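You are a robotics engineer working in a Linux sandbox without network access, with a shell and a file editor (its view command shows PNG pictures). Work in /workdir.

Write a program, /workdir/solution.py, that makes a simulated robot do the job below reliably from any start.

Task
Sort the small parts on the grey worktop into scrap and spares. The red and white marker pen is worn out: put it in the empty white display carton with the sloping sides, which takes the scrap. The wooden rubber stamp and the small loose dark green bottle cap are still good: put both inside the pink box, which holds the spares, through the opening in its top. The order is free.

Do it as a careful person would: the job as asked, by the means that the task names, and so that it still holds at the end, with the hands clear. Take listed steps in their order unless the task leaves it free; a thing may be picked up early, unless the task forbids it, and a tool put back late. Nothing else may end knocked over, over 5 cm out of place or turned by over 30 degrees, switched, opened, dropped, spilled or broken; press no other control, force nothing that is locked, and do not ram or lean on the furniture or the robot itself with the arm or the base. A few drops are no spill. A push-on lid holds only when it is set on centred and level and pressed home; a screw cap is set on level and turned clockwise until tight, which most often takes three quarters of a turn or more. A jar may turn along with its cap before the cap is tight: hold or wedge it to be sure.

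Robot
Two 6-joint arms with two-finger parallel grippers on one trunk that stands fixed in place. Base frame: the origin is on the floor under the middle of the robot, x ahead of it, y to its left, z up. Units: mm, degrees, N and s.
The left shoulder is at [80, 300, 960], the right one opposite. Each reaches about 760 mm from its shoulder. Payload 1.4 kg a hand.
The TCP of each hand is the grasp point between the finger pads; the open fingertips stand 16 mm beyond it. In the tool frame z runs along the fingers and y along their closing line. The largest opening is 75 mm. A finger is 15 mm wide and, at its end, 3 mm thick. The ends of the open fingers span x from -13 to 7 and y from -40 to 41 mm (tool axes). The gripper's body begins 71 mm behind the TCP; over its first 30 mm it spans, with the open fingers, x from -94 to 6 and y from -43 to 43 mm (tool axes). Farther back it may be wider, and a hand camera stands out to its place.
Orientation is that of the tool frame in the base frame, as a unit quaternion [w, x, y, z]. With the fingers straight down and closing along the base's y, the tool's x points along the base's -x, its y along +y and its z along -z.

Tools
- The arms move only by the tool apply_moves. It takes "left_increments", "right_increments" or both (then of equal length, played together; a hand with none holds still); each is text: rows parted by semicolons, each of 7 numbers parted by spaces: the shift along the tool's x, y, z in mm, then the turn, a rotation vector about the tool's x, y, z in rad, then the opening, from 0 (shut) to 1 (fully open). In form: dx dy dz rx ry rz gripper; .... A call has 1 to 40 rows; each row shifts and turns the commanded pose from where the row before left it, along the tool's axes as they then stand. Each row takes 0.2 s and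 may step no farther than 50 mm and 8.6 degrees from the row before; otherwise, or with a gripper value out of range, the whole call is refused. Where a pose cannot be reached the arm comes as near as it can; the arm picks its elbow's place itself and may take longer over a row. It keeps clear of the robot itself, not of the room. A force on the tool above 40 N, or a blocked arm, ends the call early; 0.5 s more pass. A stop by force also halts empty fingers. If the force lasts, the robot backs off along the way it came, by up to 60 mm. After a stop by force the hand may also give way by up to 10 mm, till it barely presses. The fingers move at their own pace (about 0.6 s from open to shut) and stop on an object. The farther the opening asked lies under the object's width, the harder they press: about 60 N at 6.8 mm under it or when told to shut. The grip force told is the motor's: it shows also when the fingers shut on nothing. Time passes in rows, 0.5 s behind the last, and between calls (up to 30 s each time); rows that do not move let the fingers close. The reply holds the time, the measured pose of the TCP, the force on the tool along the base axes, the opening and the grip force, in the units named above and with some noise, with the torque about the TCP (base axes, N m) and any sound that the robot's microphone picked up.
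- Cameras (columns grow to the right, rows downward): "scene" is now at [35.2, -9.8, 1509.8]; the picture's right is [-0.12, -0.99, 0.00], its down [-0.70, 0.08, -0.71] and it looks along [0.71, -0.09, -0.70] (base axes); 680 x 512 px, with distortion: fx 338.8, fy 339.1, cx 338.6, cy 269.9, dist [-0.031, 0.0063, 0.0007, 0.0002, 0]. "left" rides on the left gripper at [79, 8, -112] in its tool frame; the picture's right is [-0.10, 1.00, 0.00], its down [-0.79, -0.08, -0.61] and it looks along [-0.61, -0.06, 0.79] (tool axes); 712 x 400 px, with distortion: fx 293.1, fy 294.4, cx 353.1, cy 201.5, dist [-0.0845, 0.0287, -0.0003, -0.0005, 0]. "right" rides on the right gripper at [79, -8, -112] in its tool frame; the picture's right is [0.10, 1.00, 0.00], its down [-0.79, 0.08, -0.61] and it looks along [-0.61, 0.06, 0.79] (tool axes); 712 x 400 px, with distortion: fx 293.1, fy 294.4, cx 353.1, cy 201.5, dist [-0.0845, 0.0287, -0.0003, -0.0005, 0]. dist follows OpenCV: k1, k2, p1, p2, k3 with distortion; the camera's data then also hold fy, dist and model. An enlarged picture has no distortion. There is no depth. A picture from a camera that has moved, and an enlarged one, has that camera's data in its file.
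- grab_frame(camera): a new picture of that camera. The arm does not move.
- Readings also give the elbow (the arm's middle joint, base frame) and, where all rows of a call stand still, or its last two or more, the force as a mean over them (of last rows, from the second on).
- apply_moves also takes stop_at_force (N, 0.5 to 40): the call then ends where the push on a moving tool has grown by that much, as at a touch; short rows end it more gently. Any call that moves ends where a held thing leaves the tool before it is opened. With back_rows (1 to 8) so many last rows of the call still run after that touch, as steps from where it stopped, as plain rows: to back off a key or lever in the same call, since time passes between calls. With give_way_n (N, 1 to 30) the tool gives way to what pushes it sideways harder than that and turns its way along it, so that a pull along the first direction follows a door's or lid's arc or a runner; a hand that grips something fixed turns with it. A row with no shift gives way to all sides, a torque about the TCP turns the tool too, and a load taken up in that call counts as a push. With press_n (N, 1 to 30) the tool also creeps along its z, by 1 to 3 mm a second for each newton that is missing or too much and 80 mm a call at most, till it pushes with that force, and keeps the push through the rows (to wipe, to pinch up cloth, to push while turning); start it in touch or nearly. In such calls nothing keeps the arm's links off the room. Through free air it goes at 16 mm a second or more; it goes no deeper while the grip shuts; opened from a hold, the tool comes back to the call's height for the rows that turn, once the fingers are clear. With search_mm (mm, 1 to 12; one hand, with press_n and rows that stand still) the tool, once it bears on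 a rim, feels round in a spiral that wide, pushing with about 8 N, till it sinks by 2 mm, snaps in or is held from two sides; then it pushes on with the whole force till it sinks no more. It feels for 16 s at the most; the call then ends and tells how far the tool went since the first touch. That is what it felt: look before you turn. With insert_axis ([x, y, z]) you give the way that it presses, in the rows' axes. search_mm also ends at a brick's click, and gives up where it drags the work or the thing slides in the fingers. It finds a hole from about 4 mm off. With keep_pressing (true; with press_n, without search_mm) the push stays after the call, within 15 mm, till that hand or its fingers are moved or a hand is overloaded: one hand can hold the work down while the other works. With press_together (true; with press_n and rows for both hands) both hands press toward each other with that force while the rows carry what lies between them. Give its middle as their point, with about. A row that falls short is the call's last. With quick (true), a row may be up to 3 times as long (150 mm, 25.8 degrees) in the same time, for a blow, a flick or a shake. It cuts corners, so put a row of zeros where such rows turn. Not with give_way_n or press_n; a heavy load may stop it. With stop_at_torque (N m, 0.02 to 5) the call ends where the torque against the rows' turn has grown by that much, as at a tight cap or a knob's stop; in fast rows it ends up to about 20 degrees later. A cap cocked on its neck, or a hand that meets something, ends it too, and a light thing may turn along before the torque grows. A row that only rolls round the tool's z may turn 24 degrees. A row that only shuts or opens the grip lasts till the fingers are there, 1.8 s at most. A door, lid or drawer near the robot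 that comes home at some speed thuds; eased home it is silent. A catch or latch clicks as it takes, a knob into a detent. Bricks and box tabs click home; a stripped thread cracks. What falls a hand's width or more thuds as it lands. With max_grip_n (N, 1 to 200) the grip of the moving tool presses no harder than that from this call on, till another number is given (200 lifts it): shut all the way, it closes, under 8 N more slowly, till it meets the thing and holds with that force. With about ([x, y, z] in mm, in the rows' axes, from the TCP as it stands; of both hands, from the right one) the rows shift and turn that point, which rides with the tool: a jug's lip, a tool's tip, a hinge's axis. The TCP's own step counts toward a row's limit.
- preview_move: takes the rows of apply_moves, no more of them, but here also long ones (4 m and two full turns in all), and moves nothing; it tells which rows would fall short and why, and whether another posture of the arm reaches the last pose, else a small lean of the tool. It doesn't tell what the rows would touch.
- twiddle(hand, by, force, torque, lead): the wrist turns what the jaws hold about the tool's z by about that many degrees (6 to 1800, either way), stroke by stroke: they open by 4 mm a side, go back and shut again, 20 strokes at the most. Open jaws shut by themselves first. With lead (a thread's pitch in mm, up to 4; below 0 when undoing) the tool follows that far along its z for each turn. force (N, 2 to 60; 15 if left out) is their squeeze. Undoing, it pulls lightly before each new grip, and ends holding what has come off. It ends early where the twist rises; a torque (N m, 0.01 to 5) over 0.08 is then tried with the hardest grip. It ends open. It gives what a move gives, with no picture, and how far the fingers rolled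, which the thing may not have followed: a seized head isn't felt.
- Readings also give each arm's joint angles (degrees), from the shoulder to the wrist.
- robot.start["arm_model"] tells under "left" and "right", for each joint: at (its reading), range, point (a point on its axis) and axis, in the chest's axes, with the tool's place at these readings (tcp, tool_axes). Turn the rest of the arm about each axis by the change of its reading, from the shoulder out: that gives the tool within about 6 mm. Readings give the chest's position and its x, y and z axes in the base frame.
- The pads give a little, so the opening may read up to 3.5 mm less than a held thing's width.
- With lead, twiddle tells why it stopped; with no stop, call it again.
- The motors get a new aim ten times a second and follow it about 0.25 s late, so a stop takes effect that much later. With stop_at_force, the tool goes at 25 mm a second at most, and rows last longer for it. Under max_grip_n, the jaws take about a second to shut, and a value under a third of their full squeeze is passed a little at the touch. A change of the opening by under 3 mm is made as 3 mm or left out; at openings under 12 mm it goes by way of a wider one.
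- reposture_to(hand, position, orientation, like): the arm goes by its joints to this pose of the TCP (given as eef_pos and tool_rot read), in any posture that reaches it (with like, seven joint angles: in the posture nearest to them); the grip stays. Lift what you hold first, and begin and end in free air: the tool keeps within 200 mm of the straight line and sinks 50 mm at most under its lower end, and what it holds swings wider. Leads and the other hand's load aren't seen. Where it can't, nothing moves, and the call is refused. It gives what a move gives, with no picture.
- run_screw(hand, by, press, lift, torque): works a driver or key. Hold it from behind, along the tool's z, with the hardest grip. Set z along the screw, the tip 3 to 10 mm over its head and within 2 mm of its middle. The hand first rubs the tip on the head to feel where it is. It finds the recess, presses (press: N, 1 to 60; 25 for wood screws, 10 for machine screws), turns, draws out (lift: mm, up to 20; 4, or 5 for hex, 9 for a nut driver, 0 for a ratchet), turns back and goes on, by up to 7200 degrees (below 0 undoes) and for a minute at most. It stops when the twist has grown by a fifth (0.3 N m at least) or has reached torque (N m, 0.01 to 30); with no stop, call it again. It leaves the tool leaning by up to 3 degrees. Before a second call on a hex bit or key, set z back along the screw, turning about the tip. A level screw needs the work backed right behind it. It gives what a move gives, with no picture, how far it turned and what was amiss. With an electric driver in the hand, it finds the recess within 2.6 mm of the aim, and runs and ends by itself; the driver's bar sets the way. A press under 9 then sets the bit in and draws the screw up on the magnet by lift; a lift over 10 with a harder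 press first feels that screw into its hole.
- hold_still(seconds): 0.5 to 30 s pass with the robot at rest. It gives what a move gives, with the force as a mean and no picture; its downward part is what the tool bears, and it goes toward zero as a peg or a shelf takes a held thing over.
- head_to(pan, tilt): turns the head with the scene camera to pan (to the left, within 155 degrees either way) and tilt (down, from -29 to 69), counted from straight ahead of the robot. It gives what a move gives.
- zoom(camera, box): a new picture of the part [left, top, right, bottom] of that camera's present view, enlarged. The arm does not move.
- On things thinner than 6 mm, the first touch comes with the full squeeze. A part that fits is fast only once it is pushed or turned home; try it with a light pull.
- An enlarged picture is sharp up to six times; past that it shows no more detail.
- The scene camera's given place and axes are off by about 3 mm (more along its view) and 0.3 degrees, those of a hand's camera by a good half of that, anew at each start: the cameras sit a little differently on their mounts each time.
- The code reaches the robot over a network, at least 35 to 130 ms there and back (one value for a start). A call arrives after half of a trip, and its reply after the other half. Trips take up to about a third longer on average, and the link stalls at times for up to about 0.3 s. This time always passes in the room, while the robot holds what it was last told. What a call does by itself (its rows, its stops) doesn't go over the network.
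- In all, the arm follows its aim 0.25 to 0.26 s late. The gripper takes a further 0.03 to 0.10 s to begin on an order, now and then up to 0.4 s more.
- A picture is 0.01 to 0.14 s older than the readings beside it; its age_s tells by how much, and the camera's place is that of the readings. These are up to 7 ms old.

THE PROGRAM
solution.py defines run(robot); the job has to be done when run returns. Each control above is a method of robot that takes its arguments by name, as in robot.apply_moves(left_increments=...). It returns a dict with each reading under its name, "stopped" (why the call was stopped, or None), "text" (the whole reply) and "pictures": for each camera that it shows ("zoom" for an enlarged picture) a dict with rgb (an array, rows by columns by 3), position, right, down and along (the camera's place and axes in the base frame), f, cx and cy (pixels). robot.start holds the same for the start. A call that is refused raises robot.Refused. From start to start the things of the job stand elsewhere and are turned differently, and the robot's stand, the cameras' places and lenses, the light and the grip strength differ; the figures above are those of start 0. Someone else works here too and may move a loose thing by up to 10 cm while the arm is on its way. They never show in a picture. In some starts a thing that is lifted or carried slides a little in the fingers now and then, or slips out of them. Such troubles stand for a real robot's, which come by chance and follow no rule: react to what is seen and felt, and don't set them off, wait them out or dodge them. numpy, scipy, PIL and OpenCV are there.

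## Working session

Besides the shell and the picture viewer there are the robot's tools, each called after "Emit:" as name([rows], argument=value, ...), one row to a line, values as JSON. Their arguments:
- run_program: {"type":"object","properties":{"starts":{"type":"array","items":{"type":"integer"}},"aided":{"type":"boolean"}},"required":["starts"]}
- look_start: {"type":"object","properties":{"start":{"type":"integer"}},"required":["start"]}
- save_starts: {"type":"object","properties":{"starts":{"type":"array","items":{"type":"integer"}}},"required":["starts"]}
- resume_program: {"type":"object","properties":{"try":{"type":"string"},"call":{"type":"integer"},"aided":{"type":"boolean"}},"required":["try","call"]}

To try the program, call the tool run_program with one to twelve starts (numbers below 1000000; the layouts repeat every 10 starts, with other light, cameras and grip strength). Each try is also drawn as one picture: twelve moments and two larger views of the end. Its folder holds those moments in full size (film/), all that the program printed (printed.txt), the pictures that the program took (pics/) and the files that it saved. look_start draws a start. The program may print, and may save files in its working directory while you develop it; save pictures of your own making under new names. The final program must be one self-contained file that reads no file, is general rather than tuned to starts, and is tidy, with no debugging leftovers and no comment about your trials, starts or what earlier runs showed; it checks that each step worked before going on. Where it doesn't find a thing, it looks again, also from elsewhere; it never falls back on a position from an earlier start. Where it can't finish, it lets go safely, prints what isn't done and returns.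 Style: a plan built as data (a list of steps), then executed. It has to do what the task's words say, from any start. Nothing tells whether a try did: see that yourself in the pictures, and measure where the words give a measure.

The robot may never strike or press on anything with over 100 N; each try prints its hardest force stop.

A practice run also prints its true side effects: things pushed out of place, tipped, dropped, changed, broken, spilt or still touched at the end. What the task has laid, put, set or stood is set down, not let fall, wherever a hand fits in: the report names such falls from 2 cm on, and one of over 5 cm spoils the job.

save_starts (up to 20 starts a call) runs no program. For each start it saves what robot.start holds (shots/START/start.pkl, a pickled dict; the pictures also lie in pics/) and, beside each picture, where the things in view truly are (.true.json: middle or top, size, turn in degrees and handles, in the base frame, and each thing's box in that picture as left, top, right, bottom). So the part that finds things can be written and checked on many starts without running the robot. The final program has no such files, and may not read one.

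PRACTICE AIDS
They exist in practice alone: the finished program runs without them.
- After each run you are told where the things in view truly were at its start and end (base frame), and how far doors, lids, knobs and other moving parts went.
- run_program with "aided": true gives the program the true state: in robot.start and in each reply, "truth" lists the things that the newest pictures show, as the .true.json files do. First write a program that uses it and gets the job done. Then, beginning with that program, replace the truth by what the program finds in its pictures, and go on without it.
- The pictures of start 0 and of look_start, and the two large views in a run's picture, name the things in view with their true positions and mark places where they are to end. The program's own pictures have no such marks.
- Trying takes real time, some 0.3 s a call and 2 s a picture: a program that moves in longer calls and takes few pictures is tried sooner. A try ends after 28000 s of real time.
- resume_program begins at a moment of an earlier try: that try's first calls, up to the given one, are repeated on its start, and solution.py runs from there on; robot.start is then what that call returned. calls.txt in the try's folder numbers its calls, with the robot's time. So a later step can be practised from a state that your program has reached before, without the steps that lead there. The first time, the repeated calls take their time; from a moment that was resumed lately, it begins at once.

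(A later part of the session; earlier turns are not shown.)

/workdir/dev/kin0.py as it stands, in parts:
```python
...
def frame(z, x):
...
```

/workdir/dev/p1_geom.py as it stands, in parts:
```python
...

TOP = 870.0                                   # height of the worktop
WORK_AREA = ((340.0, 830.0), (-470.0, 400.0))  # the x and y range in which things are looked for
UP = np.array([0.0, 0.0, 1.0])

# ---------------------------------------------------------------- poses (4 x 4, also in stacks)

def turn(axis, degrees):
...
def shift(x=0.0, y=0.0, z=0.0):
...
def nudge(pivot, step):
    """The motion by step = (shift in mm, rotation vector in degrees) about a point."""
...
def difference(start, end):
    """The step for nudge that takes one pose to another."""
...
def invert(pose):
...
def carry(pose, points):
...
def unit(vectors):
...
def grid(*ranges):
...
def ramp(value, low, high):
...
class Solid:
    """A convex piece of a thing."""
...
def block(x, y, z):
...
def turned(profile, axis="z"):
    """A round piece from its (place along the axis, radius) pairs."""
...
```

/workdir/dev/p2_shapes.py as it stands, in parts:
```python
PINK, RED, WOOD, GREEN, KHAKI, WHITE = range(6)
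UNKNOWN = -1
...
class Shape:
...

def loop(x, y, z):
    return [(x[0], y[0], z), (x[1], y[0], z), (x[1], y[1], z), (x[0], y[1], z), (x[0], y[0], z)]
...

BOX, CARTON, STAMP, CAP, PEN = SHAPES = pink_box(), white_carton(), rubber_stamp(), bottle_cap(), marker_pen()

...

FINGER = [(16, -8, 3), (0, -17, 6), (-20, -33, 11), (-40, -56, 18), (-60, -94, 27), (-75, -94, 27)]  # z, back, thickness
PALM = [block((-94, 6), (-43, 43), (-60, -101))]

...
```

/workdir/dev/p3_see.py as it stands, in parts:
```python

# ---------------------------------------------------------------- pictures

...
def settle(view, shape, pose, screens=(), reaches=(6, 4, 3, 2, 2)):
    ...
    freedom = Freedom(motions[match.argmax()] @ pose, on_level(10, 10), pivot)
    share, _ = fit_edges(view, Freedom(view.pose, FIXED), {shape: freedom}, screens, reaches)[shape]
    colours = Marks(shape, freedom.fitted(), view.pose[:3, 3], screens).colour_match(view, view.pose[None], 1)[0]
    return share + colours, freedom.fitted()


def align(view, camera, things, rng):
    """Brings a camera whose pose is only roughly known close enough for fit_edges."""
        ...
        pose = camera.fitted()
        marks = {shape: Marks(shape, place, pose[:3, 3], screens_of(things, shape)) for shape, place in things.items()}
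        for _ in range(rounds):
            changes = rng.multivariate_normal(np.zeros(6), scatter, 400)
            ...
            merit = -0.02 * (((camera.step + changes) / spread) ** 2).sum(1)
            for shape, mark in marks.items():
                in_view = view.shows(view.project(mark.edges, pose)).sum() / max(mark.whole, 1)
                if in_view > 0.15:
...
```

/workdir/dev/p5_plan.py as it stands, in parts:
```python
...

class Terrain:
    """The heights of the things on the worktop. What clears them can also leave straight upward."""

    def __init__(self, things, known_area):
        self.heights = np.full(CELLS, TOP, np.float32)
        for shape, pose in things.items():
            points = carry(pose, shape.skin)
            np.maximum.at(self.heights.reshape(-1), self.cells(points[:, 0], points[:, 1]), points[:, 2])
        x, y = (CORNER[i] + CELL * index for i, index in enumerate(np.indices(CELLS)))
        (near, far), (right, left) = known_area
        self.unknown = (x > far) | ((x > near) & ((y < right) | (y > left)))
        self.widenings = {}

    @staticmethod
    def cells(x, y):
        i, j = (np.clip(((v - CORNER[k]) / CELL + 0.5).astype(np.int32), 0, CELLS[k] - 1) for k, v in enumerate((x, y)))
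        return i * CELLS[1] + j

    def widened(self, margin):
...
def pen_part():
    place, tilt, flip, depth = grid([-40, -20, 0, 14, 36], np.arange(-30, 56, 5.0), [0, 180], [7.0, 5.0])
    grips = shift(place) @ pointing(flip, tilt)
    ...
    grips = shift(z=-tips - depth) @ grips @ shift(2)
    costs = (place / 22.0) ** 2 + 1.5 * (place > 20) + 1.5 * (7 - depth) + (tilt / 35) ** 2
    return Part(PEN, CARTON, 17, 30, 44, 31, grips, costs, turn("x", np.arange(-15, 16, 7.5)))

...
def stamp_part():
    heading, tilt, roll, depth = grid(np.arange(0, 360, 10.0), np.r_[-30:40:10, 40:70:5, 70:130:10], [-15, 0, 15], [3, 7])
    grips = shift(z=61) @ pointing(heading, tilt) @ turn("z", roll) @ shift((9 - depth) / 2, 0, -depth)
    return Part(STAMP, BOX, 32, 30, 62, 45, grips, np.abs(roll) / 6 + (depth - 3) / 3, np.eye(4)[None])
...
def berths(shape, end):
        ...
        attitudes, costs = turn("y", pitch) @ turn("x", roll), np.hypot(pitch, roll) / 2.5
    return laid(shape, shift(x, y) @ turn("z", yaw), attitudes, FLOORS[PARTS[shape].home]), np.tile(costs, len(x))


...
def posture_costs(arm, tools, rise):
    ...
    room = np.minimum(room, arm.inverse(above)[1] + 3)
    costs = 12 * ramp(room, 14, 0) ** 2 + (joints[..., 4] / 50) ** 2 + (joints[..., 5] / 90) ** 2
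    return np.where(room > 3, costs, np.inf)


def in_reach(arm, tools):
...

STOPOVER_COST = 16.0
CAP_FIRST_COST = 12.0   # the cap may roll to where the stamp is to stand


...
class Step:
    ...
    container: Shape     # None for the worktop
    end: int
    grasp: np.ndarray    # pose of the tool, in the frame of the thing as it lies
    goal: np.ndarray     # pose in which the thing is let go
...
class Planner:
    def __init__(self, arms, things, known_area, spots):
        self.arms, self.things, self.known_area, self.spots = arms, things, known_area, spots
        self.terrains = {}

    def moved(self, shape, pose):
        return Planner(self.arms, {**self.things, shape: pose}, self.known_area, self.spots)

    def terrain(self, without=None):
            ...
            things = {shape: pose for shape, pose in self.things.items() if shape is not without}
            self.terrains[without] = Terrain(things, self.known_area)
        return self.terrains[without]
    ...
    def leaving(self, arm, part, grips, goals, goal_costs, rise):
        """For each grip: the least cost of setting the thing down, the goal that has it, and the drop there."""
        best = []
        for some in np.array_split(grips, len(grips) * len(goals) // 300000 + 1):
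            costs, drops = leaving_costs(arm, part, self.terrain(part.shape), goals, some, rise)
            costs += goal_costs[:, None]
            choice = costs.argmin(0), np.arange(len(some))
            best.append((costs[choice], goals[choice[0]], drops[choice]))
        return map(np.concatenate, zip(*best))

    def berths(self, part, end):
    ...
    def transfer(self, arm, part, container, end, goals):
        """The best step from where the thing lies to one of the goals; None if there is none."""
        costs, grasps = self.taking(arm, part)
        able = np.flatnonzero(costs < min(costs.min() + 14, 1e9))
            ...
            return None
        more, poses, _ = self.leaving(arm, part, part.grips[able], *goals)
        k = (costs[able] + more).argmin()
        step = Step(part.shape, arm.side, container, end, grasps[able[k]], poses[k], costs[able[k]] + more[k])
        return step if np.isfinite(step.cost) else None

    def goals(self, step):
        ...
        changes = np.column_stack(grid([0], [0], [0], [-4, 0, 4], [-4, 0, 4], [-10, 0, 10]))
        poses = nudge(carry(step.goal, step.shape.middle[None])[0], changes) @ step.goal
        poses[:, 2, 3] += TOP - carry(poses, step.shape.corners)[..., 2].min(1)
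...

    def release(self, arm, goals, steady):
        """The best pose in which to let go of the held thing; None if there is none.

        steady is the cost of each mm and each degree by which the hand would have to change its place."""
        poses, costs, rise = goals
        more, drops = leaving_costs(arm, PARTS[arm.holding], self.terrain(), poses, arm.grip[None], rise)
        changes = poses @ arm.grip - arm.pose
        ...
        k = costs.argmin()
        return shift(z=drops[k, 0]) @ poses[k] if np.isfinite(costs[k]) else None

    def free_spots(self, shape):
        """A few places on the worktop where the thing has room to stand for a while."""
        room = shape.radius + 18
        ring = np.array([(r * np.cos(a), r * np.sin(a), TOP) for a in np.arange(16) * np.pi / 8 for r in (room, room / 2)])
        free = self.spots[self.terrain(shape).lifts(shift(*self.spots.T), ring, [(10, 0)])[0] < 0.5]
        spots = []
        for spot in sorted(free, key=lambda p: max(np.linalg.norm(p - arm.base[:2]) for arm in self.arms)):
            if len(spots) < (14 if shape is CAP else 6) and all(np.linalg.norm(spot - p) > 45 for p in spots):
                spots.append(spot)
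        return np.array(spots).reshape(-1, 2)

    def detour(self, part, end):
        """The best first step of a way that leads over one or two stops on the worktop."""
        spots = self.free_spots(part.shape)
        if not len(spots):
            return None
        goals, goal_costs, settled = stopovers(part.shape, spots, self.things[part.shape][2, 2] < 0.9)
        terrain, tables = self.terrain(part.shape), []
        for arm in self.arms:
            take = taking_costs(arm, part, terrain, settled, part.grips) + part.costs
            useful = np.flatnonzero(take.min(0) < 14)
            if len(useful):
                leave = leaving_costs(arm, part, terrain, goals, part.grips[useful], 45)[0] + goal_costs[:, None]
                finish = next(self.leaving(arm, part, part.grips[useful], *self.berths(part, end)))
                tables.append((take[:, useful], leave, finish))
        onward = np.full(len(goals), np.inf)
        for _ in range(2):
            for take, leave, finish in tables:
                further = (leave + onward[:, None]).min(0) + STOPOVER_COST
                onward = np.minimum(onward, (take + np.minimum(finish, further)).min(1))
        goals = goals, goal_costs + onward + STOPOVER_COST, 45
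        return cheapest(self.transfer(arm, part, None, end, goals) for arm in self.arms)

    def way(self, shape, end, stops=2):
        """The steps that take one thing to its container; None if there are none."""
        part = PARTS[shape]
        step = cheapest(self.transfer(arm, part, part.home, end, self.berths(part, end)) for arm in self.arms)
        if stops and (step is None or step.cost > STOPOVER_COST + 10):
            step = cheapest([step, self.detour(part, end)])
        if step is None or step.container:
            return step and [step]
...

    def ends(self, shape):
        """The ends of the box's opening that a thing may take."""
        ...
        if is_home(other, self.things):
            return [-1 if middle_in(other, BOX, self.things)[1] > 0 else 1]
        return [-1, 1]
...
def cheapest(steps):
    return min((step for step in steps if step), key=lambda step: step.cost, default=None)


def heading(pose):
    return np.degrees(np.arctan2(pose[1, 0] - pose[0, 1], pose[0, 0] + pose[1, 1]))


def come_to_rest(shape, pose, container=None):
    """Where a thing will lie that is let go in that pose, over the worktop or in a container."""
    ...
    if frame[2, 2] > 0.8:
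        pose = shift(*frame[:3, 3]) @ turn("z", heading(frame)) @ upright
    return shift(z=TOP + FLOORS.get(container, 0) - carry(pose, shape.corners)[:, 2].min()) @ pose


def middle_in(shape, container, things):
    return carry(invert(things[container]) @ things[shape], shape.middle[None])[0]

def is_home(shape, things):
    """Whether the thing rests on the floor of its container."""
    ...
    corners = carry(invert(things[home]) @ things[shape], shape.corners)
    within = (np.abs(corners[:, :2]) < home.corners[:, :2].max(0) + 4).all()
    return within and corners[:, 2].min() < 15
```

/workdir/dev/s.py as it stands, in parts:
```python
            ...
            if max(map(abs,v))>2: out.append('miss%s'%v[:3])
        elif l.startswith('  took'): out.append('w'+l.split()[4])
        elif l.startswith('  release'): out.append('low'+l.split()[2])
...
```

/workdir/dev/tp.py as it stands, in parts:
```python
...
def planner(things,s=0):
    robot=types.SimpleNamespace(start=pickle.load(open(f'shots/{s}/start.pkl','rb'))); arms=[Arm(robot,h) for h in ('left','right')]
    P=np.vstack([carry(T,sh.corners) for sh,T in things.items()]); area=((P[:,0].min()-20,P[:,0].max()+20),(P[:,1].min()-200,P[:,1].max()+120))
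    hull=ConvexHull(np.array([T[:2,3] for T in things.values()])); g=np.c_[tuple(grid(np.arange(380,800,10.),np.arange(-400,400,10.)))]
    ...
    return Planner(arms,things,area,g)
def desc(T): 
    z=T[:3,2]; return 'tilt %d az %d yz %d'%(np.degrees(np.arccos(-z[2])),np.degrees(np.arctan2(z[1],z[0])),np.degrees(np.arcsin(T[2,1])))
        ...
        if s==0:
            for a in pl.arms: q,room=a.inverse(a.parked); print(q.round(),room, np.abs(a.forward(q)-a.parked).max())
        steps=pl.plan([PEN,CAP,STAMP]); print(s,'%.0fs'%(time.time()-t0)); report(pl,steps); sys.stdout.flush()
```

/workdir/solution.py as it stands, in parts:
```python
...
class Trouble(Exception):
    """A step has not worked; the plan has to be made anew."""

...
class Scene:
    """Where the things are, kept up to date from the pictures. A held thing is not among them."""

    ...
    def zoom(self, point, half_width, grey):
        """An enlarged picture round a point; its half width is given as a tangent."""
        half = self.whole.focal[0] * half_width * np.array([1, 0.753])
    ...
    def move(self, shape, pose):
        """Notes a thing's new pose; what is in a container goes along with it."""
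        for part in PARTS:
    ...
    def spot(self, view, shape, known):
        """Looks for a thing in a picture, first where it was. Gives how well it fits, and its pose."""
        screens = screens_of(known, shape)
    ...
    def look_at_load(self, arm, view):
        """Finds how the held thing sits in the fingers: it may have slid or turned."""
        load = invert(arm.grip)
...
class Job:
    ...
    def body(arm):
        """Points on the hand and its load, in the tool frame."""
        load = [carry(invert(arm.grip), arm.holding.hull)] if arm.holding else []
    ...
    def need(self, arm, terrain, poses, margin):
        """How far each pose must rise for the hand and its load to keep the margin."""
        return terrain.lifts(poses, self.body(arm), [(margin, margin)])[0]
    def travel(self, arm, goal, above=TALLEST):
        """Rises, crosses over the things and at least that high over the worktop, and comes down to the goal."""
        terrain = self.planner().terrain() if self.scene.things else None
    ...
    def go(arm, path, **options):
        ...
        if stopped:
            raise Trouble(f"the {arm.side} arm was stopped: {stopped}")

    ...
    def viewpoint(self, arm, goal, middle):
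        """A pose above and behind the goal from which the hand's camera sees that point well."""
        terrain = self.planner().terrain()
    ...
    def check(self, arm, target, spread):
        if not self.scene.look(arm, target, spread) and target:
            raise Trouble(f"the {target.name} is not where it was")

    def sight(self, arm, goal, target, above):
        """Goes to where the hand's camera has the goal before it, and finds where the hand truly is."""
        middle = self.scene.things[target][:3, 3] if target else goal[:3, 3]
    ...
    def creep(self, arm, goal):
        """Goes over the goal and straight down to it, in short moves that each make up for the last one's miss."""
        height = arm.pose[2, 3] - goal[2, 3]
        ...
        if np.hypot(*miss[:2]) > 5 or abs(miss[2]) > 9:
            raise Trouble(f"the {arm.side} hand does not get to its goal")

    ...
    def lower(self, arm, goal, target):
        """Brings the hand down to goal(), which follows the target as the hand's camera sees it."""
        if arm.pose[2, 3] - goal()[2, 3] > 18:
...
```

View /workdir/start0/pics/000_scene.png

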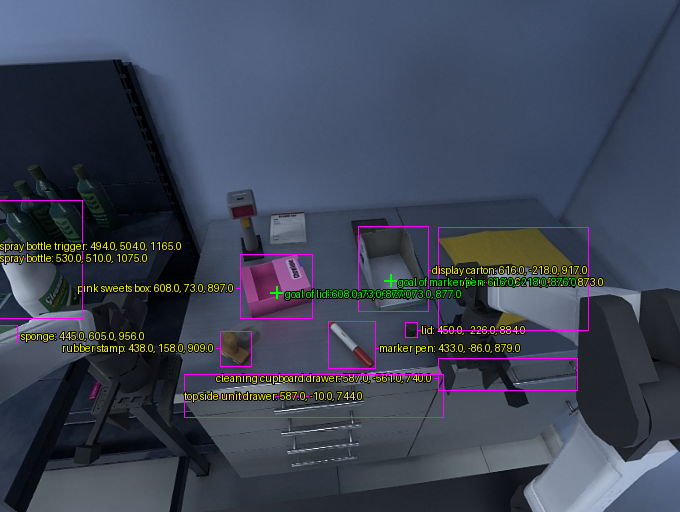

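```bash
cd /workdir; mkdir -p dev/v1; cp dev/p?_*.py dev/dbg.py dev/v1/
python3 - <<'EOF'
import re
p='dev/p1_geom.py'; s=open(p).read()
s='''"""Sorts the small parts: the marker pen into the white carton, the stamp and the cap into the pink box.

The things are found by fitting their shapes to the head camera's pictures. A planner makes a list of
steps, each of which takes one thing and sets it down. While a step is carried out, the hand's camera
tells where the hand truly is and whether the things are still in their places. When a check fails,
the worktop is looked over again and a new plan is made.

Units are mm, degrees and N. Poses are 4 x 4 matrices, often in stacks.
"""
'''+s
s=s.replace('''TOP = 870.0                                   # height of the worktop
WORK_AREA = ((340.0, 830.0), (-470.0, 400.0))  # the x''','''TOP = 870.0                                    # height of the worktop
WORK_AREA = ((340.0, 830.0), (-470.0, 400.0))  # the x''').replace('poses (4 x 4, also in stacks)','poses')
open(p,'w').write(s)

p='dev/p2_shapes.py'; s=open(p).read()
a=s.index("def loop(x, y, z):"); b=s.index("BOX, CARTON, STAMP, CAP, PEN")
s=s[:a]+'''def rectangle(x, y, z):
    return [(-x, -y, z), (x, -y, z), (x, y, z), (-x, y, z), (-x, -y, z)]


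SLOT = (-7.3, 48.1)  # the opening in the top of the pink box, along the box's x


def pink_box():
    length, width, wall, top, card = 73, 59.8, 52, 54.1, 1.2  # length and width are counted from the middle
    flaps = [(-length, SLOT[0]), (SLOT[1], length)]
    solids = [block(flap, (-width, width), (top - card, top)) for flap in flaps]
    solids += [block((-length, length), (side * width, side * (width - card)), (0, wall)) for side in (-1, 1)]
    solids += [block((side * length, side * (length - card)), (-width, width), (0, wall)) for side in (-1, 1)]
    solids += [block((-length, length), (-width, width), (0, 4))]
    lines = [np.add(rectangle((far - near) / 2, width, top), ((far + near) / 2, 0, 0)) for near, far in flaps]
    lines += [rectangle(length, width, 0)]
    lines += [[(x, y, 0), (x, y, wall)] for x in (-length, length) for y in (-width, width)]
    lines += [[(x, y, wall) for x in SLOT] for y in (-width, width)]

    def paint(points, normals):
        label = (points[:, 0] < -38) & (points[:, 2] > wall)
        printed_side = points[:, 1] < 0.5 - width
        return np.where(label, UNKNOWN, np.where(printed_side, RED, PINK))

    return Shape("pink box", solids, paint, PINK, 14, [(np.eye(4), 360)], lines)


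def white_carton():
    width, length, card, floor, lip = 61, 91, 2.7, 2.5, 13.8  # width and length are counted from the middle
    rim = [(-length, lip), (-61, 20), (56, 91), (length, 93)]  # y and z along the top of a sloping side
    solids = [block((-width, width), (-length, length), (0, floor)),
              block((-width, width), (-length, card - length), (0, lip)),
              block((-width, width), (length - card, length), (0, 88)),
              block((-58, 20), (length - card, length), (88, 94))]
    lines = [rectangle(width, length, 0), [(-width, -length, lip), (width, -length, lip)],
             [(card - width, length - card, floor), (width - card, length - card, floor)]]
    for outer, inner in ((-width, card - width), (width, width - card)):
        for piece in (rim[:2], rim[1:]):
            side = piece + [(piece[0][0], 0), (piece[-1][0], 0)]
            solids.append(Solid([(x, y, z) for x in (outer, inner) for y, z in side]))
        lines += [[(x, y, z) for y, z in rim] for x in (outer, inner)]
        lines += [[(outer, y, 0), (outer, y, z)] for y, z in (rim[0], rim[-1])]
        lines += [[(inner, y, floor) for y in (card - length, length - card)]]

    def paint(points, normals):
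        lining = ((points[:, :2] * normals[:, :2]).sum(1) < -40) & (points[:, 1] > -70)
        upward = (normals[:, 2] > 0.5) & (points[:, 2] > 2)
        return np.where(lining, KHAKI, np.where(upward, UNKNOWN, WHITE))

    return Shape("white carton", solids, paint, KHAKI, 14, [(np.eye(4), 360)], lines)


def rubber_stamp():
    length, width, height, bevel = 30.7, 14.8, 17.1, 2.15  # of its block; length and width from the middle
    corner = [(bevel, bevel, 0), (bevel, bevel, height)]
    corner += [(x, y, z) for x, y in ((0, bevel), (bevel, 0)) for z in (4, height - bevel)]
    base = Solid([(i * (length - x), j * (width - y), z) for i in (-1, 1) for j in (-1, 1) for x, y, z in corner])
    foot, waist, neck = (height, 9.8), (34, 7), (44.6, 10.6)
    knob = [(60.5 + 17.5 * np.sin(angle), 16 * np.cos(angle)) for angle in np.radians([-20, 0, 18, 36, 54, 72, 86])]
    solids = [base, turned([foot, waist]), turned([waist, neck]), turned([neck] + knob)]

    def paint(points, normals):
        label = (points[:, 2] < height - 2) & (normals[:, 2] < 0.5) & (np.abs(normals[:, 0]) < 0.5)
        return np.where(label, UNKNOWN, WOOD)

    rests = [(np.eye(4), 180), (turn("x", 88), 360), (turn("y", 90), 360), (turn("y", 110), 360)]
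    return Shape("rubber stamp", solids, paint, WOOD, 5, rests)


def bottle_cap():
    def paint(points, normals):
        return np.full(len(points), GREEN)

    solids = [turned([(0, 12), (26.6, 12), (28, 10.6)])]
    return Shape("bottle cap", solids, paint, GREEN, 4, [(np.eye(4), 1), (turn("y", 90), 180)])


def marker_pen():
    def paint(points, normals):
        x = points[:, 0]
        return np.where((x > 22) | (x < -61), RED, np.where((x < 16) & (x > -57), WHITE, UNKNOWN))

    solids = [turned([(-67.5, 7.4), (-66.5, 8.4), (19.5, 8.4)], "x"), turned([(19.5, 9), (63.5, 9), (67.5, 7)], "x")]
    return Shape("marker pen", solids, paint, RED, 5, [(np.eye(4), 360)])


'''+s[b:]
s=s.replace('''FINGER = [(16, -8, 3), (0, -17, 6), (-20, -33, 11), (-40, -56, 18), (-60, -94, 27), (-75, -94, 27)]  # z, back, thickness
''','''# A finger's cross-sections: their z, the x of the finger's back, and its thickness.
FINGER = [(16, -8, 3), (0, -17, 6), (-20, -33, 11), (-40, -56, 18), (-60, -94, 27), (-75, -94, 27)]
''')
open(p,'w').write(s)

p='dev/p3_see.py'; s=open(p).read()
s=s.replace('''    share, _ = fit_edges(view, Freedom(view.pose, FIXED), {shape: freedom}, screens, reaches)[shape]
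''','''    share, count = fit_edges(view, Freedom(view.pose, FIXED), {shape: freedom}, screens, reaches)[shape]
''').replace("    return share + colours, freedom.fitted()","    return share * min(count / 25, 1) + colours, freedom.fitted()")
open(p,'w').write(s)
EOF
cat > dev/p4_arm.py <<'EOF'


# ---------------------------------------------------------------- the arms

UPPER_ARM, FOREARM, WRIST = 264.0, np.array([245.0, 60.0]), 73.9
WRIST_TO_TCP = np.array([44.0, 0.0, 166.4])
JOINT_LOW = np.array([-120.0, -85.0, 2.0, -87.0, -72.0, -117.0])
JOINT_HIGH = np.array([120.0, 115.0, 170.0, 87.0, 72.0, 117.0])
STICKING = np.array([0.12, 0.45, 0.3, 0.3, 0.15, 0.15])  # how far a moving joint trails its aim, at the least
WIDEST = 75.0
MOST_ROWS = 40


def pointing(heading, tilt):
    """The tool with level jaws and its fingers tilted from straight down towards the heading."""
    return turn("z", heading) @ turn("y", 180.0 - np.asarray(tilt))


class Arm:
    """One arm. Its poses are those of the room as the cameras see it, not those of its readings."""

    def __init__(self, robot, side):
        self.robot, self.side = robot, side
        start = robot.start
        axes = start["arm_model"][side]["point"]
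        self.base = np.add(start["chest position"], (axes[0][0], axes[0][1], axes[1][2]))
        self.note(start)
        self.aim, self.opening = self.read, WIDEST
        self.mount = invert(self.read) @ View(start["pictures"][side]).pose  # the camera in the tool frame
        self.offset, self.twist = np.zeros(3), np.eye(4)                     # from the readings to the room
        self.doubt = 40       # mm by which a part of the hand may be elsewhere than thought
        self.grey = None      # the worktop's colour as the hand's camera sees it
        self.holding = None   # the held thing
        self.grip = None      # the pose of the tool in that thing's frame
        self.origin = None    # the pose from which that thing was taken
        self.mishaps = []     # poses of the tool in which the present step has gone wrong
        x, y, _ = self.base
        outward = np.sign(y)
        self.parked = shift(x + 160, y + 90 * outward, TOP + 150) @ pointing(30 * outward, 10)
        self.lookouts = [shift(x + 350, y - 180 * outward, TOP + 170) @ pointing(-10 * outward, 5),
                         shift(x + 470, y - 60 * outward, TOP + 150) @ pointing(-55 * outward, 5)]

    def note(self, reply):
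        self.read = shift(*reply[self.side + "_eef_pos"])
        self.read[:3, :3] = Rotation.from_quat(np.roll(reply[self.side + "_tool_rot"], -1)).as_matrix()
        self.width = reply[self.side + "_width"]

    @property
    def pose(self):
        return self.seen(self.read)

    def seen(self, read):
        return shift(*self.offset) @ read @ self.twist

    def as_read(self, pose):
        read = (pose.reshape(-1, 4) @ self.twist.T).reshape(pose.shape)
        read[..., :3, 3] -= self.offset
        return read

    def correct(self, true):
        """Takes in where the hand truly is."""
        self.offset, self.twist = true[:3, 3] - self.read[:3, 3], np.eye(4)
        self.twist[:3, :3] = self.read[:3, :3].T @ true[:3, :3]

    def forward(self, joints):
        swing, shoulder, elbow, pitch, yaw, roll = np.moveaxis(joints, -1, 0)
        return self.seen(shift(*self.base) @ turn("z", swing) @ shift(20) @ turn("y", shoulder)
                         @ shift(z=UPPER_ARM) @ turn("y", elbow - 90) @ shift(FOREARM[0], 0, FOREARM[1])
                         @ turn("y", pitch) @ shift(WRIST) @ turn("z", yaw) @ turn("x", roll) @ turn("y", 90)
                         @ shift(*WRIST_TO_TCP))

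    def inverse(self, pose):
        """The joint angles for poses, and the room that is left to the nearest limit, in degrees."""
        x, y, z, place = np.moveaxis(self.as_read(pose)[..., :3, :], (-1, -2), (0, 1))
        wrist = [place[i] - WRIST_TO_TCP[0] * x[i] - WRIST_TO_TCP[2] * z[i] - self.base[i] for i in range(3)]
        out = np.hypot(wrist[0], wrist[1])
        cos, sin = wrist[0] / out, wrist[1] / out
        pitch = np.arctan2(-z[2], cos * z[0] + sin * z[1])
        yaw = np.arcsin(np.clip(cos * z[1] - sin * z[0], -1, 1))
        roll = np.arctan2(cos * x[1] - sin * x[0], cos * y[1] - sin * y[0])
        out, high = out - 20 - WRIST * np.cos(pitch), wrist[2] + WRIST * np.sin(pitch)
        span, forearm = np.hypot(out, high), np.hypot(*FOREARM)
        bend = np.arccos(np.clip((span ** 2 - UPPER_ARM ** 2 - forearm ** 2) / (2 * UPPER_ARM * forearm), -1, 1))
        shoulder = np.arctan2(out, high) - np.arctan2(forearm * np.sin(bend), UPPER_ARM + forearm * np.cos(bend))
        elbow = bend + np.arctan2(FOREARM[1], FOREARM[0])
        joints = np.degrees(np.stack([np.arctan2(sin, cos), shoulder, elbow,
                                      pitch + np.pi / 2 - shoulder - elbow, yaw, roll], -1))
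        room = np.minimum(joints - JOINT_LOW, JOINT_HIGH - joints).min(-1)
        return joints, np.minimum(room, (UPPER_ARM + forearm - span) / 2 - 1)

    def within_reach(self, pose):
        """The pose, leaned outward and drawn back as little as it takes for the arm to get there."""
        lean, back = grid(np.arange(0, 61, 2.0), np.arange(0, 151, 6.0))
        out = unit(np.r_[pose[:2, 3] - self.base[:2], 0])
        poses = nudge(pose[:3, 3], np.c_[np.outer(-back, out), np.outer(lean, np.cross(out, UP))]) @ pose
        return poses[(lean + back + 40 * np.maximum(2 - self.inverse(poses)[1], 0)).argmin()]

    def climb(self, pose, rise):
        """The way from a pose straight up, as nearly as the arm can go it."""
        return [self.within_reach(shift(z=z) @ pose) for z in np.linspace(0, rise, int(rise / 15) + 2)]

    def swing(self, start, end):
        """The way between two poses along which all joints turn evenly."""
        return self.forward(np.linspace(self.inverse(start)[0], self.inverse(end)[0], 20))

    def send(self, aims, **options):
        """Plays the commanded poses as rows. Gives the reason if the robot stopped."""
        for first in range(0, len(aims), MOST_ROWS):
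            chain = [self.aim, *aims[first:first + MOST_ROWS]]
            steps = [difference(np.eye(4), invert(before) @ after) for before, after in zip(chain, chain[1:])]
            rows = [(*step[:3], *np.radians(step[3:]), self.opening / WIDEST) for step in steps]
            text = ";".join(" ".join(f"{value:.5f}" for value in row) for row in rows)
            reply = self.robot.apply_moves(**{self.side + "_increments": text}, **options)
            self.note(reply)
            self.aim = self.read if reply["stopped"] else chain[-1]
            if reply["stopped"]:
                return reply["stopped"]
        lag = np.abs(difference(self.read, self.aim))
        if lag[:3].max() > 20 or lag[3:].max() > 5:  # out of reach: the robot goes on from where it got to
            self.aim = self.read
        return None

    def follow(self, path, pace=24.0, keep_lag=False, **options):
        """Goes through the poses at that many mm a row, starting and ending gently.

        It goes more slowly where the tool turns, and where the soft joints of the arm must turn far."""
        aims = self.as_read(np.array(path))
        if keep_lag:
            lag = difference(self.read, self.aim)
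            aims = np.array([nudge(aim[:3, 3], lag) @ aim for aim in aims])
        aims = np.concatenate([self.aim[None], aims])
        steps = np.array([difference(before, after) for before, after in zip(aims, aims[1:])])
        bends = np.abs(np.diff(self.inverse(self.seen(aims))[0][:, :3], axis=0)).max(1)
        lengths = 1e-6 + np.max([np.linalg.norm(steps[:, :3], axis=1),
                                 4 * np.linalg.norm(steps[:, 3:], axis=1), 9 * bends], axis=0)
        ends = np.cumsum(lengths)
        count = int(ends[-1] / pace) + 1
        strides = np.minimum(np.minimum(np.arange(1, count + 3), np.arange(count + 2, 0, -1)), 3.0)
        places = np.minimum(np.cumsum(strides) / strides.sum() * ends[-1], ends[-1])
        rows = [nudge(aims[k, :3, 3], steps[k] * (1 - (ends[k] - place) / lengths[k])) @ aims[k]
                for place, k in zip(places, np.searchsorted(ends, places))]
        return self.send(rows + rows[-1:] * 2, **options)

    def inch(self, pose, **options):
        """A short move that makes up for the joints' sag and friction."""
        now, aimed, wanted = self.inverse(np.array([self.pose, self.seen(self.aim), pose]))[0]
        way = np.sign(wanted - now) * (np.abs(wanted - now) > 0.2)
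        lag = np.where((aimed - now) * way < STICKING * np.abs(way), STICKING * way, aimed - now)
        return self.follow([self.forward(wanted + lag)], pace=8, **options)

    def rest(self):
        """Lets the soft links catch up with the motors."""
        self.note(self.robot.hold_still(seconds=0.8))

    def set_jaws(self, opening, **options):
        self.opening = opening
        self.send([self.aim] * (2 if opening else 6), **options)
EOF
python3 - <<'EOF'
p='/workdir/dev/p5_plan.py'; s=open(p).read()
def rep(a,b):
    global s
    assert s.count(a)==1,(s.count(a),a)
    s=s.replace(a,b)
rep('''class Terrain:
    """The heights of the things on the worktop. What clears them can also leave straight upward."""

    def __init__(self, things, known_area):
        self.heights = np.full(CELLS, TOP, np.float32)
        for shape, pose in things.items():
            points = carry(pose, shape.skin)
            np.maximum.at(self.heights.reshape(-1), self.cells(points[:, 0], points[:, 1]), points[:, 2])
        x, y = (CORNER[i] + CELL * index for i, index in enumerate(np.indices(CELLS)))
        (near, far), (right, left) = known_area
        self.unknown = (x > far) | ((x > near) & ((y < right) | (y > left)))
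        self.widenings = {}

    @staticmethod
    def cells(x, y):
        i, j = (np.clip(((v - CORNER[k]) / CELL + 0.5).astype(np.int32), 0, CELLS[k] - 1) for k, v in enumerate((x, y)))
        return i * CELLS[1] + j
''','''class Ground:
    """The part of the worktop on which the things of the job have been seen. Other things may stand beyond it."""

    def __init__(self):
        self.sightings = []
        self.unknown = np.zeros(CELLS, bool)
        self.spots = np.empty((0, 2))  # places where a thing may be set down for a while

    def extend(self, things):
        self.sightings += things.items()
        if not self.sightings:
            return
        corners = np.vstack([carry(pose, shape.corners) for shape, pose in self.sightings])
        (near, right, _), (far, left, _) = corners.min(0) - (20, 200, 0), corners.max(0) + (20, 120, 0)
        x, y = (CORNER[k] + CELL * index for k, index in enumerate(np.indices(CELLS)))
        self.unknown = (x > far) | ((x > near) & ((y < right) | (y > left)))
        middles = np.array([pose[:2, 3] for _, pose in self.sightings])
        hull = ConvexHull(np.vstack([middles + step for step in ((15, 0), (0, 15), (-15, 0), (0, -15))])).equations
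        spots = np.column_stack(grid(*(np.arange(*span, 10.0) for span in WORK_AREA)))
        self.spots = spots[(spots @ hull[:, :2].T + hull[:, 2]).max(1) < 2]


class Terrain:
    """The heights of the things on the worktop. What clears them can also leave straight upward."""

    def __init__(self, things, ground):
        self.heights, self.unknown, self.widenings = np.full(CELLS, TOP, np.float32), ground.unknown, {}
        for shape, pose in things.items():
            points = carry(pose, shape.skin)
            np.maximum.at(self.heights.reshape(-1), self.cells(points[:, 0], points[:, 1]), points[:, 2])

    @staticmethod
    def cells(x, y):
        row, column = (np.clip(((value - CORNER[k]) / CELL + 0.5).astype(np.int32), 0, CELLS[k] - 1)
                       for k, value in enumerate((x, y)))
        return row * CELLS[1] + column
''')
rep('''    place, tilt, flip, depth = grid([-40, -20, 0, 14, 36], np''','''    place, tilt, flip, depth = grid([-40, -22, -8, 7, 36], np''')
rep('''    costs = (place / 22.0) ** 2 + 1.5 * (place > 20) + 1.5 * (7 - depth) + (tilt / 35) ** 2
''','''    over_clip = place > 12
    costs = (place / 22.0) ** 2 + 3 * over_clip + 1.5 * (7 - depth) + (tilt / 35) ** 2
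''')
rep('''    heading, tilt, roll, depth = grid(np.arange(0, 360, 10.0), np.r_[-30:40:10, 40:70:5, 70:130:10], [-15, 0, 15], [3, 7])
    grips = shift(z=61) @ pointing(heading, tilt)''','''    yaw, tilt, roll, depth = grid(np.arange(0, 360, 10.0), np.r_[-30:40:10, 40:70:5, 70:130:10], [-15, 0, 15], [3, 7])
    grips = shift(z=61) @ pointing(yaw, tilt)''')
rep('''    return laid(shape, shift(x, y) @ turn("z", yaw), attitudes, FLOORS[PARTS[shape].home]), np.tile(costs, len(x))
''','''    poses = laid(shape, shift(x, y) @ turn("z", yaw), attitudes, FLOORS[PARTS[shape].home])
    costs = np.tile(costs, len(x))
    if shape is PEN:
        to_front_lip = carry(poses, shape.corners)[..., 1].min(1) - CARTON.corners[:, 1].min()
        costs += 12 * ramp(to_front_lip, 18, 4) ** 2
    return poses, costs
''')
rep('''    costs = 12 * ramp(room, 14, 0) ** 2 + (joints[..., 4] / 50) ** 2 + (joints[..., 5] / 90) ** 2
''','''    costs = 12 * ramp(room, 14, 0) ** 2 + (joints[..., 4] / 50) ** 2 + (joints[..., 5] / 90) ** 2
    for mishap in arm.mishaps[1:]:  # one mishap may be chance
        costs += 5 * ramp(np.linalg.norm(tools[..., :3, :3] - mishap[:3, :3], axis=(-2, -1)), 0.5, 0.1)
''')
rep('''STOPOVER_COST = 16.0
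''','''STOPOVER_COST = 16.0
DEAD_END_COST = 200.0   # of a place on the worktop from which no way leads on
''')
rep('''    end: int
''','''    end: int             # of the box's opening
''')
rep('''    def __init__(self, arms, things, known_area, spots):
        self.arms, self.things, self.known_area, self.spots = arms, things, known_area, spots
        self.terrains = {}

    def moved(self, shape, pose):
        return Planner(self.arms, {**self.things, shape: pose}, self.known_area, self.spots)
''','''    """Chooses hands, grips and places by their costs, for the things as they lie."""

    def __init__(self, arms, things, ground):
        self.arms, self.things, self.ground, self.terrains = arms, things, ground, {}

    def moved(self, shape, pose):
        return Planner(self.arms, {**self.things, shape: pose}, self.ground)
''')
rep("Terrain(things, self.known_area)","Terrain(things, self.ground)")
rep('''        more, poses, _ = self.leaving(''','''        more, poses = self.leaving(''')
rep('''the least cost of setting the thing down, the goal that has it, and the drop there."""''','''the least cost of setting the thing down, and the goal that has it."""''')
rep('''            costs, drops = leaving_costs(arm, part, self.terrain(part.shape), goals, some, rise)
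            costs += goal_costs[:, None]
            choice = costs.argmin(0), np.arange(len(some))
            best.append((costs[choice], goals[choice[0]], drops[choice]))
        return map(np.concatenate, zip(*best))
''','''            costs = leaving_costs(arm, part, self.terrain(part.shape), goals, some, rise)[0] + goal_costs[:, None]
            best.append((costs.min(0), goals[costs.argmin(0)]))
        return tuple(map(np.concatenate, zip(*best)))
''')
rep('''        """The best step from where the thing lies to one of the goals; None if there is none."""
        costs''','''        """The best step from where the thing lies to one of the goals; None if there is none."""
        costs''')
rep('''        step = Step(part.shape, arm.side, container, end, grasps[able[k]], poses[k], costs[able[k]] + more[k])
        return step if np.isfinite(step.cost) else None
''','''        cost = costs[able[k]] + more[k]
        return cheapest([Step(part.shape, arm.side, container, end, grasps[able[k]], poses[k], cost)])
''')
rep('''    def release(self, arm, goals, steady):
        """The best pose in which to let go of the held thing; None if there is none.
''','''    def release(self, arm, step, steady):
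        """The best pose of the tool for letting go of the held thing; None if there is none.
''')
rep("        poses, costs, rise = goals\n","        poses, costs, rise = self.goals(step)\n")
rep("return shift(z=drops[k, 0]) @ poses[k] if","return shift(z=drops[k, 0]) @ poses[k] @ arm.grip if")
a=s.index("    def free_spots(self, shape):"); b=s.index("    def ends(self, shape):")
s=s[:a]+'''    def free_spots(self, shape):
        """A few places on the worktop where the thing has room to stand for a while."""
        angle, radius = grid(np.arange(16) * np.pi / 8, (shape.radius + 18) * np.array([0.5, 1.0]))
        ring = np.c_[radius * np.cos(angle), radius * np.sin(angle), np.full(len(angle), TOP)]
        free = self.terrain(shape).lifts(shift(*self.ground.spots.T), ring, [(10, 0)])[0] < 0.5
        spots = [self.things[shape][:2, 3]]
        for spot in sorted(self.ground.spots[free], key=self.farthest_reach):
            if len(spots) < (15 if shape is CAP else 7) and all(np.hypot(*spot - other) > 45 for other in spots[1:]):
                spots.append(spot)
        return np.array(spots)

    def farthest_reach(self, spot):
        return max(np.hypot(*spot - arm.base[:2]) for arm in self.arms)

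    def stops(self, part, end):
        """Poses on the worktop as goals for a thing, with the costs of taking it on from there to its container."""
        shape, terrain = part.shape, self.terrain(part.shape)
        goals, goal_costs, settled = stopovers(shape, self.free_spots(shape), self.things[shape][2, 2] < 0.9)
        tables = []
        for arm in self.arms if part.home in self.things else ():
            take = taking_costs(arm, part, terrain, settled, part.grips) + part.costs
            useful = np.flatnonzero(take.min(0) < 14)
            if len(useful):
                leave = leaving_costs(arm, part, terrain, goals, part.grips[useful], 45)[0] + goal_costs[:, None]
                finish = self.leaving(arm, part, part.grips[useful], *self.berths(part, end))[0]
                tables.append((take[:, useful], leave, finish))
        onward = np.full(len(goals), DEAD_END_COST)
        for _ in range(2):
            for take, leave, finish in tables:
                further = (leave + onward[:, None]).min(0) + STOPOVER_COST
                onward = np.minimum(onward, (take + np.minimum(finish, further)).min(1))
        return goals, goal_costs + onward + STOPOVER_COST, 45

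    def way(self, shape, end, stops=2):
        """The steps that take one thing to its container, with so many stops at most; None if there are none."""
        part = PARTS[shape]
        step = cheapest(self.transfer(arm, part, part.home, end, self.berths(part, end)) for arm in self.arms)
        if stops and (step is None or step.cost > STOPOVER_COST + 10):
            goals = self.stops(part, end)
            step = cheapest([step] + [self.transfer(arm, part, None, end, goals) for arm in self.arms])
        if step is None or step.container:
            return step and [step]
        onward = self.moved(shape, come_to_rest(shape, step.goal)).way(shape, end, stops - 1)
        return onward and [step] + onward

    def unload(self, arm, may_finish):
        """The best step for a thing that is in the hand already; None if there is none."""
        part, planner = PARTS[arm.holding], self.moved(arm.holding, arm.origin)

        def step_to(container, end, goals):
            costs, poses = planner.leaving(arm, part, arm.grip[None], *goals)
            return Step(part.shape, arm.side, container, end, arm.grip, poses[0], costs[0])

        ends = self.ends(part.shape)
        step = None
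        if may_finish and part.home in self.things:
            step = cheapest(step_to(part.home, end, self.berths(part, end)) for end in ends)
        if step is None or step.cost > STOPOVER_COST + 10:
            step = cheapest([step] + [step_to(None, end, planner.stops(part, end)) for end in ends])
        return step

'''+s[b:]
rep('''    return min((step for step in steps if step), key=lambda step: step.cost, default=None)''','''    return min((step for step in steps if step and step.cost < np.inf), key=lambda step: step.cost, default=None)''')
rep('''def heading(pose):
    return np.degrees(np.arctan2(pose[1, 0] - pose[0, 1], pose[0, 0] + pose[1, 1]))


''','')
rep('''        pose = shift(*frame[:3, 3]) @ turn("z", heading(frame)) @ upright
''','''        yaw = np.degrees(np.arctan2(frame[1, 0] - frame[0, 1], frame[0, 0] + frame[1, 1]))
        pose = shift(*frame[:3, 3]) @ turn("z", yaw) @ upright
''')
rep("home.corners[:, :2].max(0) + 4).all()","home.corners[:, :2].max(0) + 6).all()")
open(p,'w').write(s)
EOF
cat > dev/p6_scene.py <<'EOF'


# ---------------------------------------------------------------- where the things are

# How far the hand may be from where it is thought to be, as spreads for a Freedom.
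WIDE, NEAR, CLOSE = ((mm,) * 3 + (degrees,) * 3 for mm, degrees in ((9, 3), (4, 1.2), (2, 0.6)))
HEAD_POSES = [(0, 48), (-25, 50), (25, 50)]
LIKELY = 1.25  # how well a thing has to fit a picture to count as found
SURE = {BOX: 1.55, CARTON: 1.4, STAMP: 1.6, CAP: 1.6, PEN: 1.6}  # and how well to end the search for it


class Scene:
    """Where the things are, kept up to date from the pictures. A held thing is not among them."""

    def __init__(self, robot):
        self.robot, self.things, self.rng = robot, {}, np.random.default_rng(0)
        self.head = self.whole = self.wide = None

    def turn_head(self, head):
        if head != self.head:
            self.robot.head_to(pan=head[0], tilt=head[1])
            self.whole, self.head = View(self.robot.grab_frame(camera="scene")["pictures"]["scene"]), head
        self.wide = self.zoom(np.array([590.0, head[0] * 9.0, TOP]), 0.58, self.wide and self.wide.grey)

    def zoom(self, point, half_width, grey):
        """An enlarged picture round a point; its half width is given as a tangent."""
        half = self.whole.focal[0] * half_width * np.array([1, 0.753])
        centre = np.clip(self.whole.project(point[None])[0], half, self.whole.rgb.shape[1::-1] - half)
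        box = [int(value) for value in (*(centre - half), *(centre + half))]
        return View(self.robot.zoom(camera="scene", box=box)["pictures"]["zoom"], grey)

    def move(self, shape, pose):
        """Notes a thing's new pose; what is in a container goes along with it."""
        for part in PARTS:
            if PARTS[part].home is shape and is_home(part, self.things):
                self.things[part] = pose @ invert(self.things[shape]) @ self.things[part]
        self.things[shape] = pose

    def spot(self, view, shape, known):
        """Looks for a thing in a picture, first where it was. Gives how well it fits, and its pose."""
        screens = screens_of(known, shape)
        places = [(shape.rests[:1], WORK_AREA, TOP), (shape.rests[1:], WORK_AREA, TOP)]
        if shape in PARTS and BOX in known:
            on_top = [(middle - 80, middle + 80) for middle in known[BOX][:2, 3]]
            places.append((shape.rests, on_top, TOP + BOX.corners[:, 2].max()))
        found = [(0.0, None)]
        if shape in self.things:
            found.append(settle(view, shape, self.things[shape], screens, (4, 2, 2)))
        for rests, area, level in places:
            if max(quality for quality, _ in found) < SURE[shape]:
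                found += [settle(view, shape, pose, screens, (4, 2, 2))
                          for _, pose in search(view, shape, rests, area, level, screens)]
        return max(found, key=lambda entry: entry[0])

    def find(self, shape, known):
        """Spots a thing with the head camera, and fits it again in an enlarged picture."""
        quality, pose = self.spot(self.wide, shape, known)
        if quality > LIKELY - 0.3:
            close = self.zoom(middle_of(shape, pose), max(0.17, shape.radius / 400), self.wide.grey)
            closer, pose = settle(close, shape, pose, screens_of(known, shape))
            quality = max(quality, closer)
        return quality, pose

    def survey(self, shapes):
        """Finds the things anew, from other head poses too if need be. Those that are not found are forgotten.

        What was put into a container may be hidden there, and stays there unless it clearly shows elsewhere."""
        seen = {}
        for head in HEAD_POSES:
            self.turn_head(head)
            for shape in [shape for shape in shapes if shape not in seen]:
                put_away = is_home(shape, self.things)
                quality, pose = self.find(shape, seen)
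                if quality > (SURE[shape] if put_away else LIKELY):
                    self.move(shape, pose)
                if quality > LIKELY or put_away:
                    seen[shape] = self.things[shape]
            if len(seen) == len(shapes):
                break
        self.things.clear()
        self.things.update(seen)

    def look(self, arm, target, spread):
        """Finds from the hand's picture where the hand and its load truly are, unless the target is not met.

        Gives the picture, the things that are met in their places, and those that plainly are not there."""
        view = View(self.robot.grab_frame(camera=arm.side)["pictures"][arm.side], arm.grey)
        arm.grey, arm.read = view.grey, view.pose @ invert(arm.mount)
        view.pose = arm.pose @ arm.mount
        view.cover(fingers(arm.width) + PALM, arm.pose)
        if arm.holding:
            self.look_at_load(arm, view)
            view.cover(arm.holding.solids, arm.pose @ invert(arm.grip))
        camera = Freedom(view.pose, spread, arm.pose[:3, 3])
        align(view, camera, self.things, self.rng)
        freedoms = {shape: Freedom(pose, on_level(2.0, 1.0)) for shape, pose in self.things.items()}
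        support = fit_edges(view, camera, freedoms)
        met = {shape for shape, (share, count) in support.items() if share >= 0.45 and count >= 12}
        gone = {shape for shape, (share, count) in support.items() if share < 0.35 and count >= 50}
        if target in met or (met and target is None):
            view.pose = camera.fitted()
            arm.correct(view.pose @ invert(arm.mount))
            for shape in [shape for shape in SHAPES if shape in met]:
                self.move(shape, freedoms[shape].fitted())
        return view, met, gone

    def look_at_load(self, arm, view):
        """Finds how the held thing sits in the fingers: it may have slid or turned."""
        load = invert(arm.grip)
        screens = [(shape.solids, invert(arm.pose) @ pose) for shape, pose in self.things.items()]
        for spread in ((2.5, 1.0, 2.5, 1.5, 5.0, 1.5), (7.0, 1.5, 7.0, 4.0, 15.0, 4.0)):
            camera = Freedom(arm.mount, spread, np.zeros(3))
            align(view, camera, {arm.holding: load}, self.rng, screens)
            share, count = fit_edges(view, camera, {arm.holding: Freedom(load, FIXED)}, screens)[arm.holding]
            if share >= 0.6 and count >= 20:
                arm.grip = arm.grip @ camera.fitted() @ invert(arm.mount)
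                break

    def glimpse(self, arm, shapes, spread):
        """Looks for things with a hand's camera. Tells whether all of them were found."""
        view, _, _ = self.look(arm, None, spread)
        found = 0
        for shape in shapes:
            quality, pose = self.spot(view, shape, self.things)
            if quality > LIKELY:
                self.move(shape, pose)
                found += 1
        return found == len(shapes)
EOF
cat > dev/p7_job.py <<'EOF'


# ---------------------------------------------------------------- doing it

TALLEST = CARTON.corners[:, 2].max()
MOST_PLANS = 14
MOST_PUTS = 3  # tries at a container with one grip, before the thing is set down to be taken anew


class Trouble(Exception):
    """A step has not worked; the plan has to be made anew."""


class Job:
    def __init__(self, robot):
        self.arms = {side: Arm(robot, side) for side in ("left", "right")}
        self.scene, self.ground = Scene(robot), Ground()
        self.things = self.scene.things
        self.queried = set()  # things beside the present step that have been looked for again
        self.puts = 0         # tries at setting down the thing that is held

    def planner(self):
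        return Planner(list(self.arms.values()), dict(self.things), self.ground)

    # ---- moving

    @staticmethod
    def body(arm):
        """Points on the hand and its load, in the tool frame."""
        load = [carry(invert(arm.grip), arm.holding.hull)] if arm.holding else []
        return np.vstack([*hand_points(arm.opening), *load])

    def need(self, arm, terrain, poses, margin):
        """How far each pose must rise for the hand and its load to keep the margin."""
        return terrain.lifts(poses, self.body(arm), [(margin, margin)])[0]

    @staticmethod
    def go(arm, path, **options):
        stopped = arm.follow(path, **options)
        if stopped:
            raise Trouble(f"the {arm.side} arm was stopped: {stopped}")

    def travel(self, arm, goal, above):
        """Rises, crosses over the things and at least that high over the worktop, and comes down to the goal."""
        terrain, start = self.planner().terrain(), arm.pose
        lowest = max(start[2, 3], goal[2, 3])
        for height in np.arange(lowest, max(lowest + 1, TOP + 250), 10.0):
            up, down = (arm.climb(pose, height - pose[2, 3]) for pose in (start, goal))
            across = arm.swing(up[-1], down[-1])
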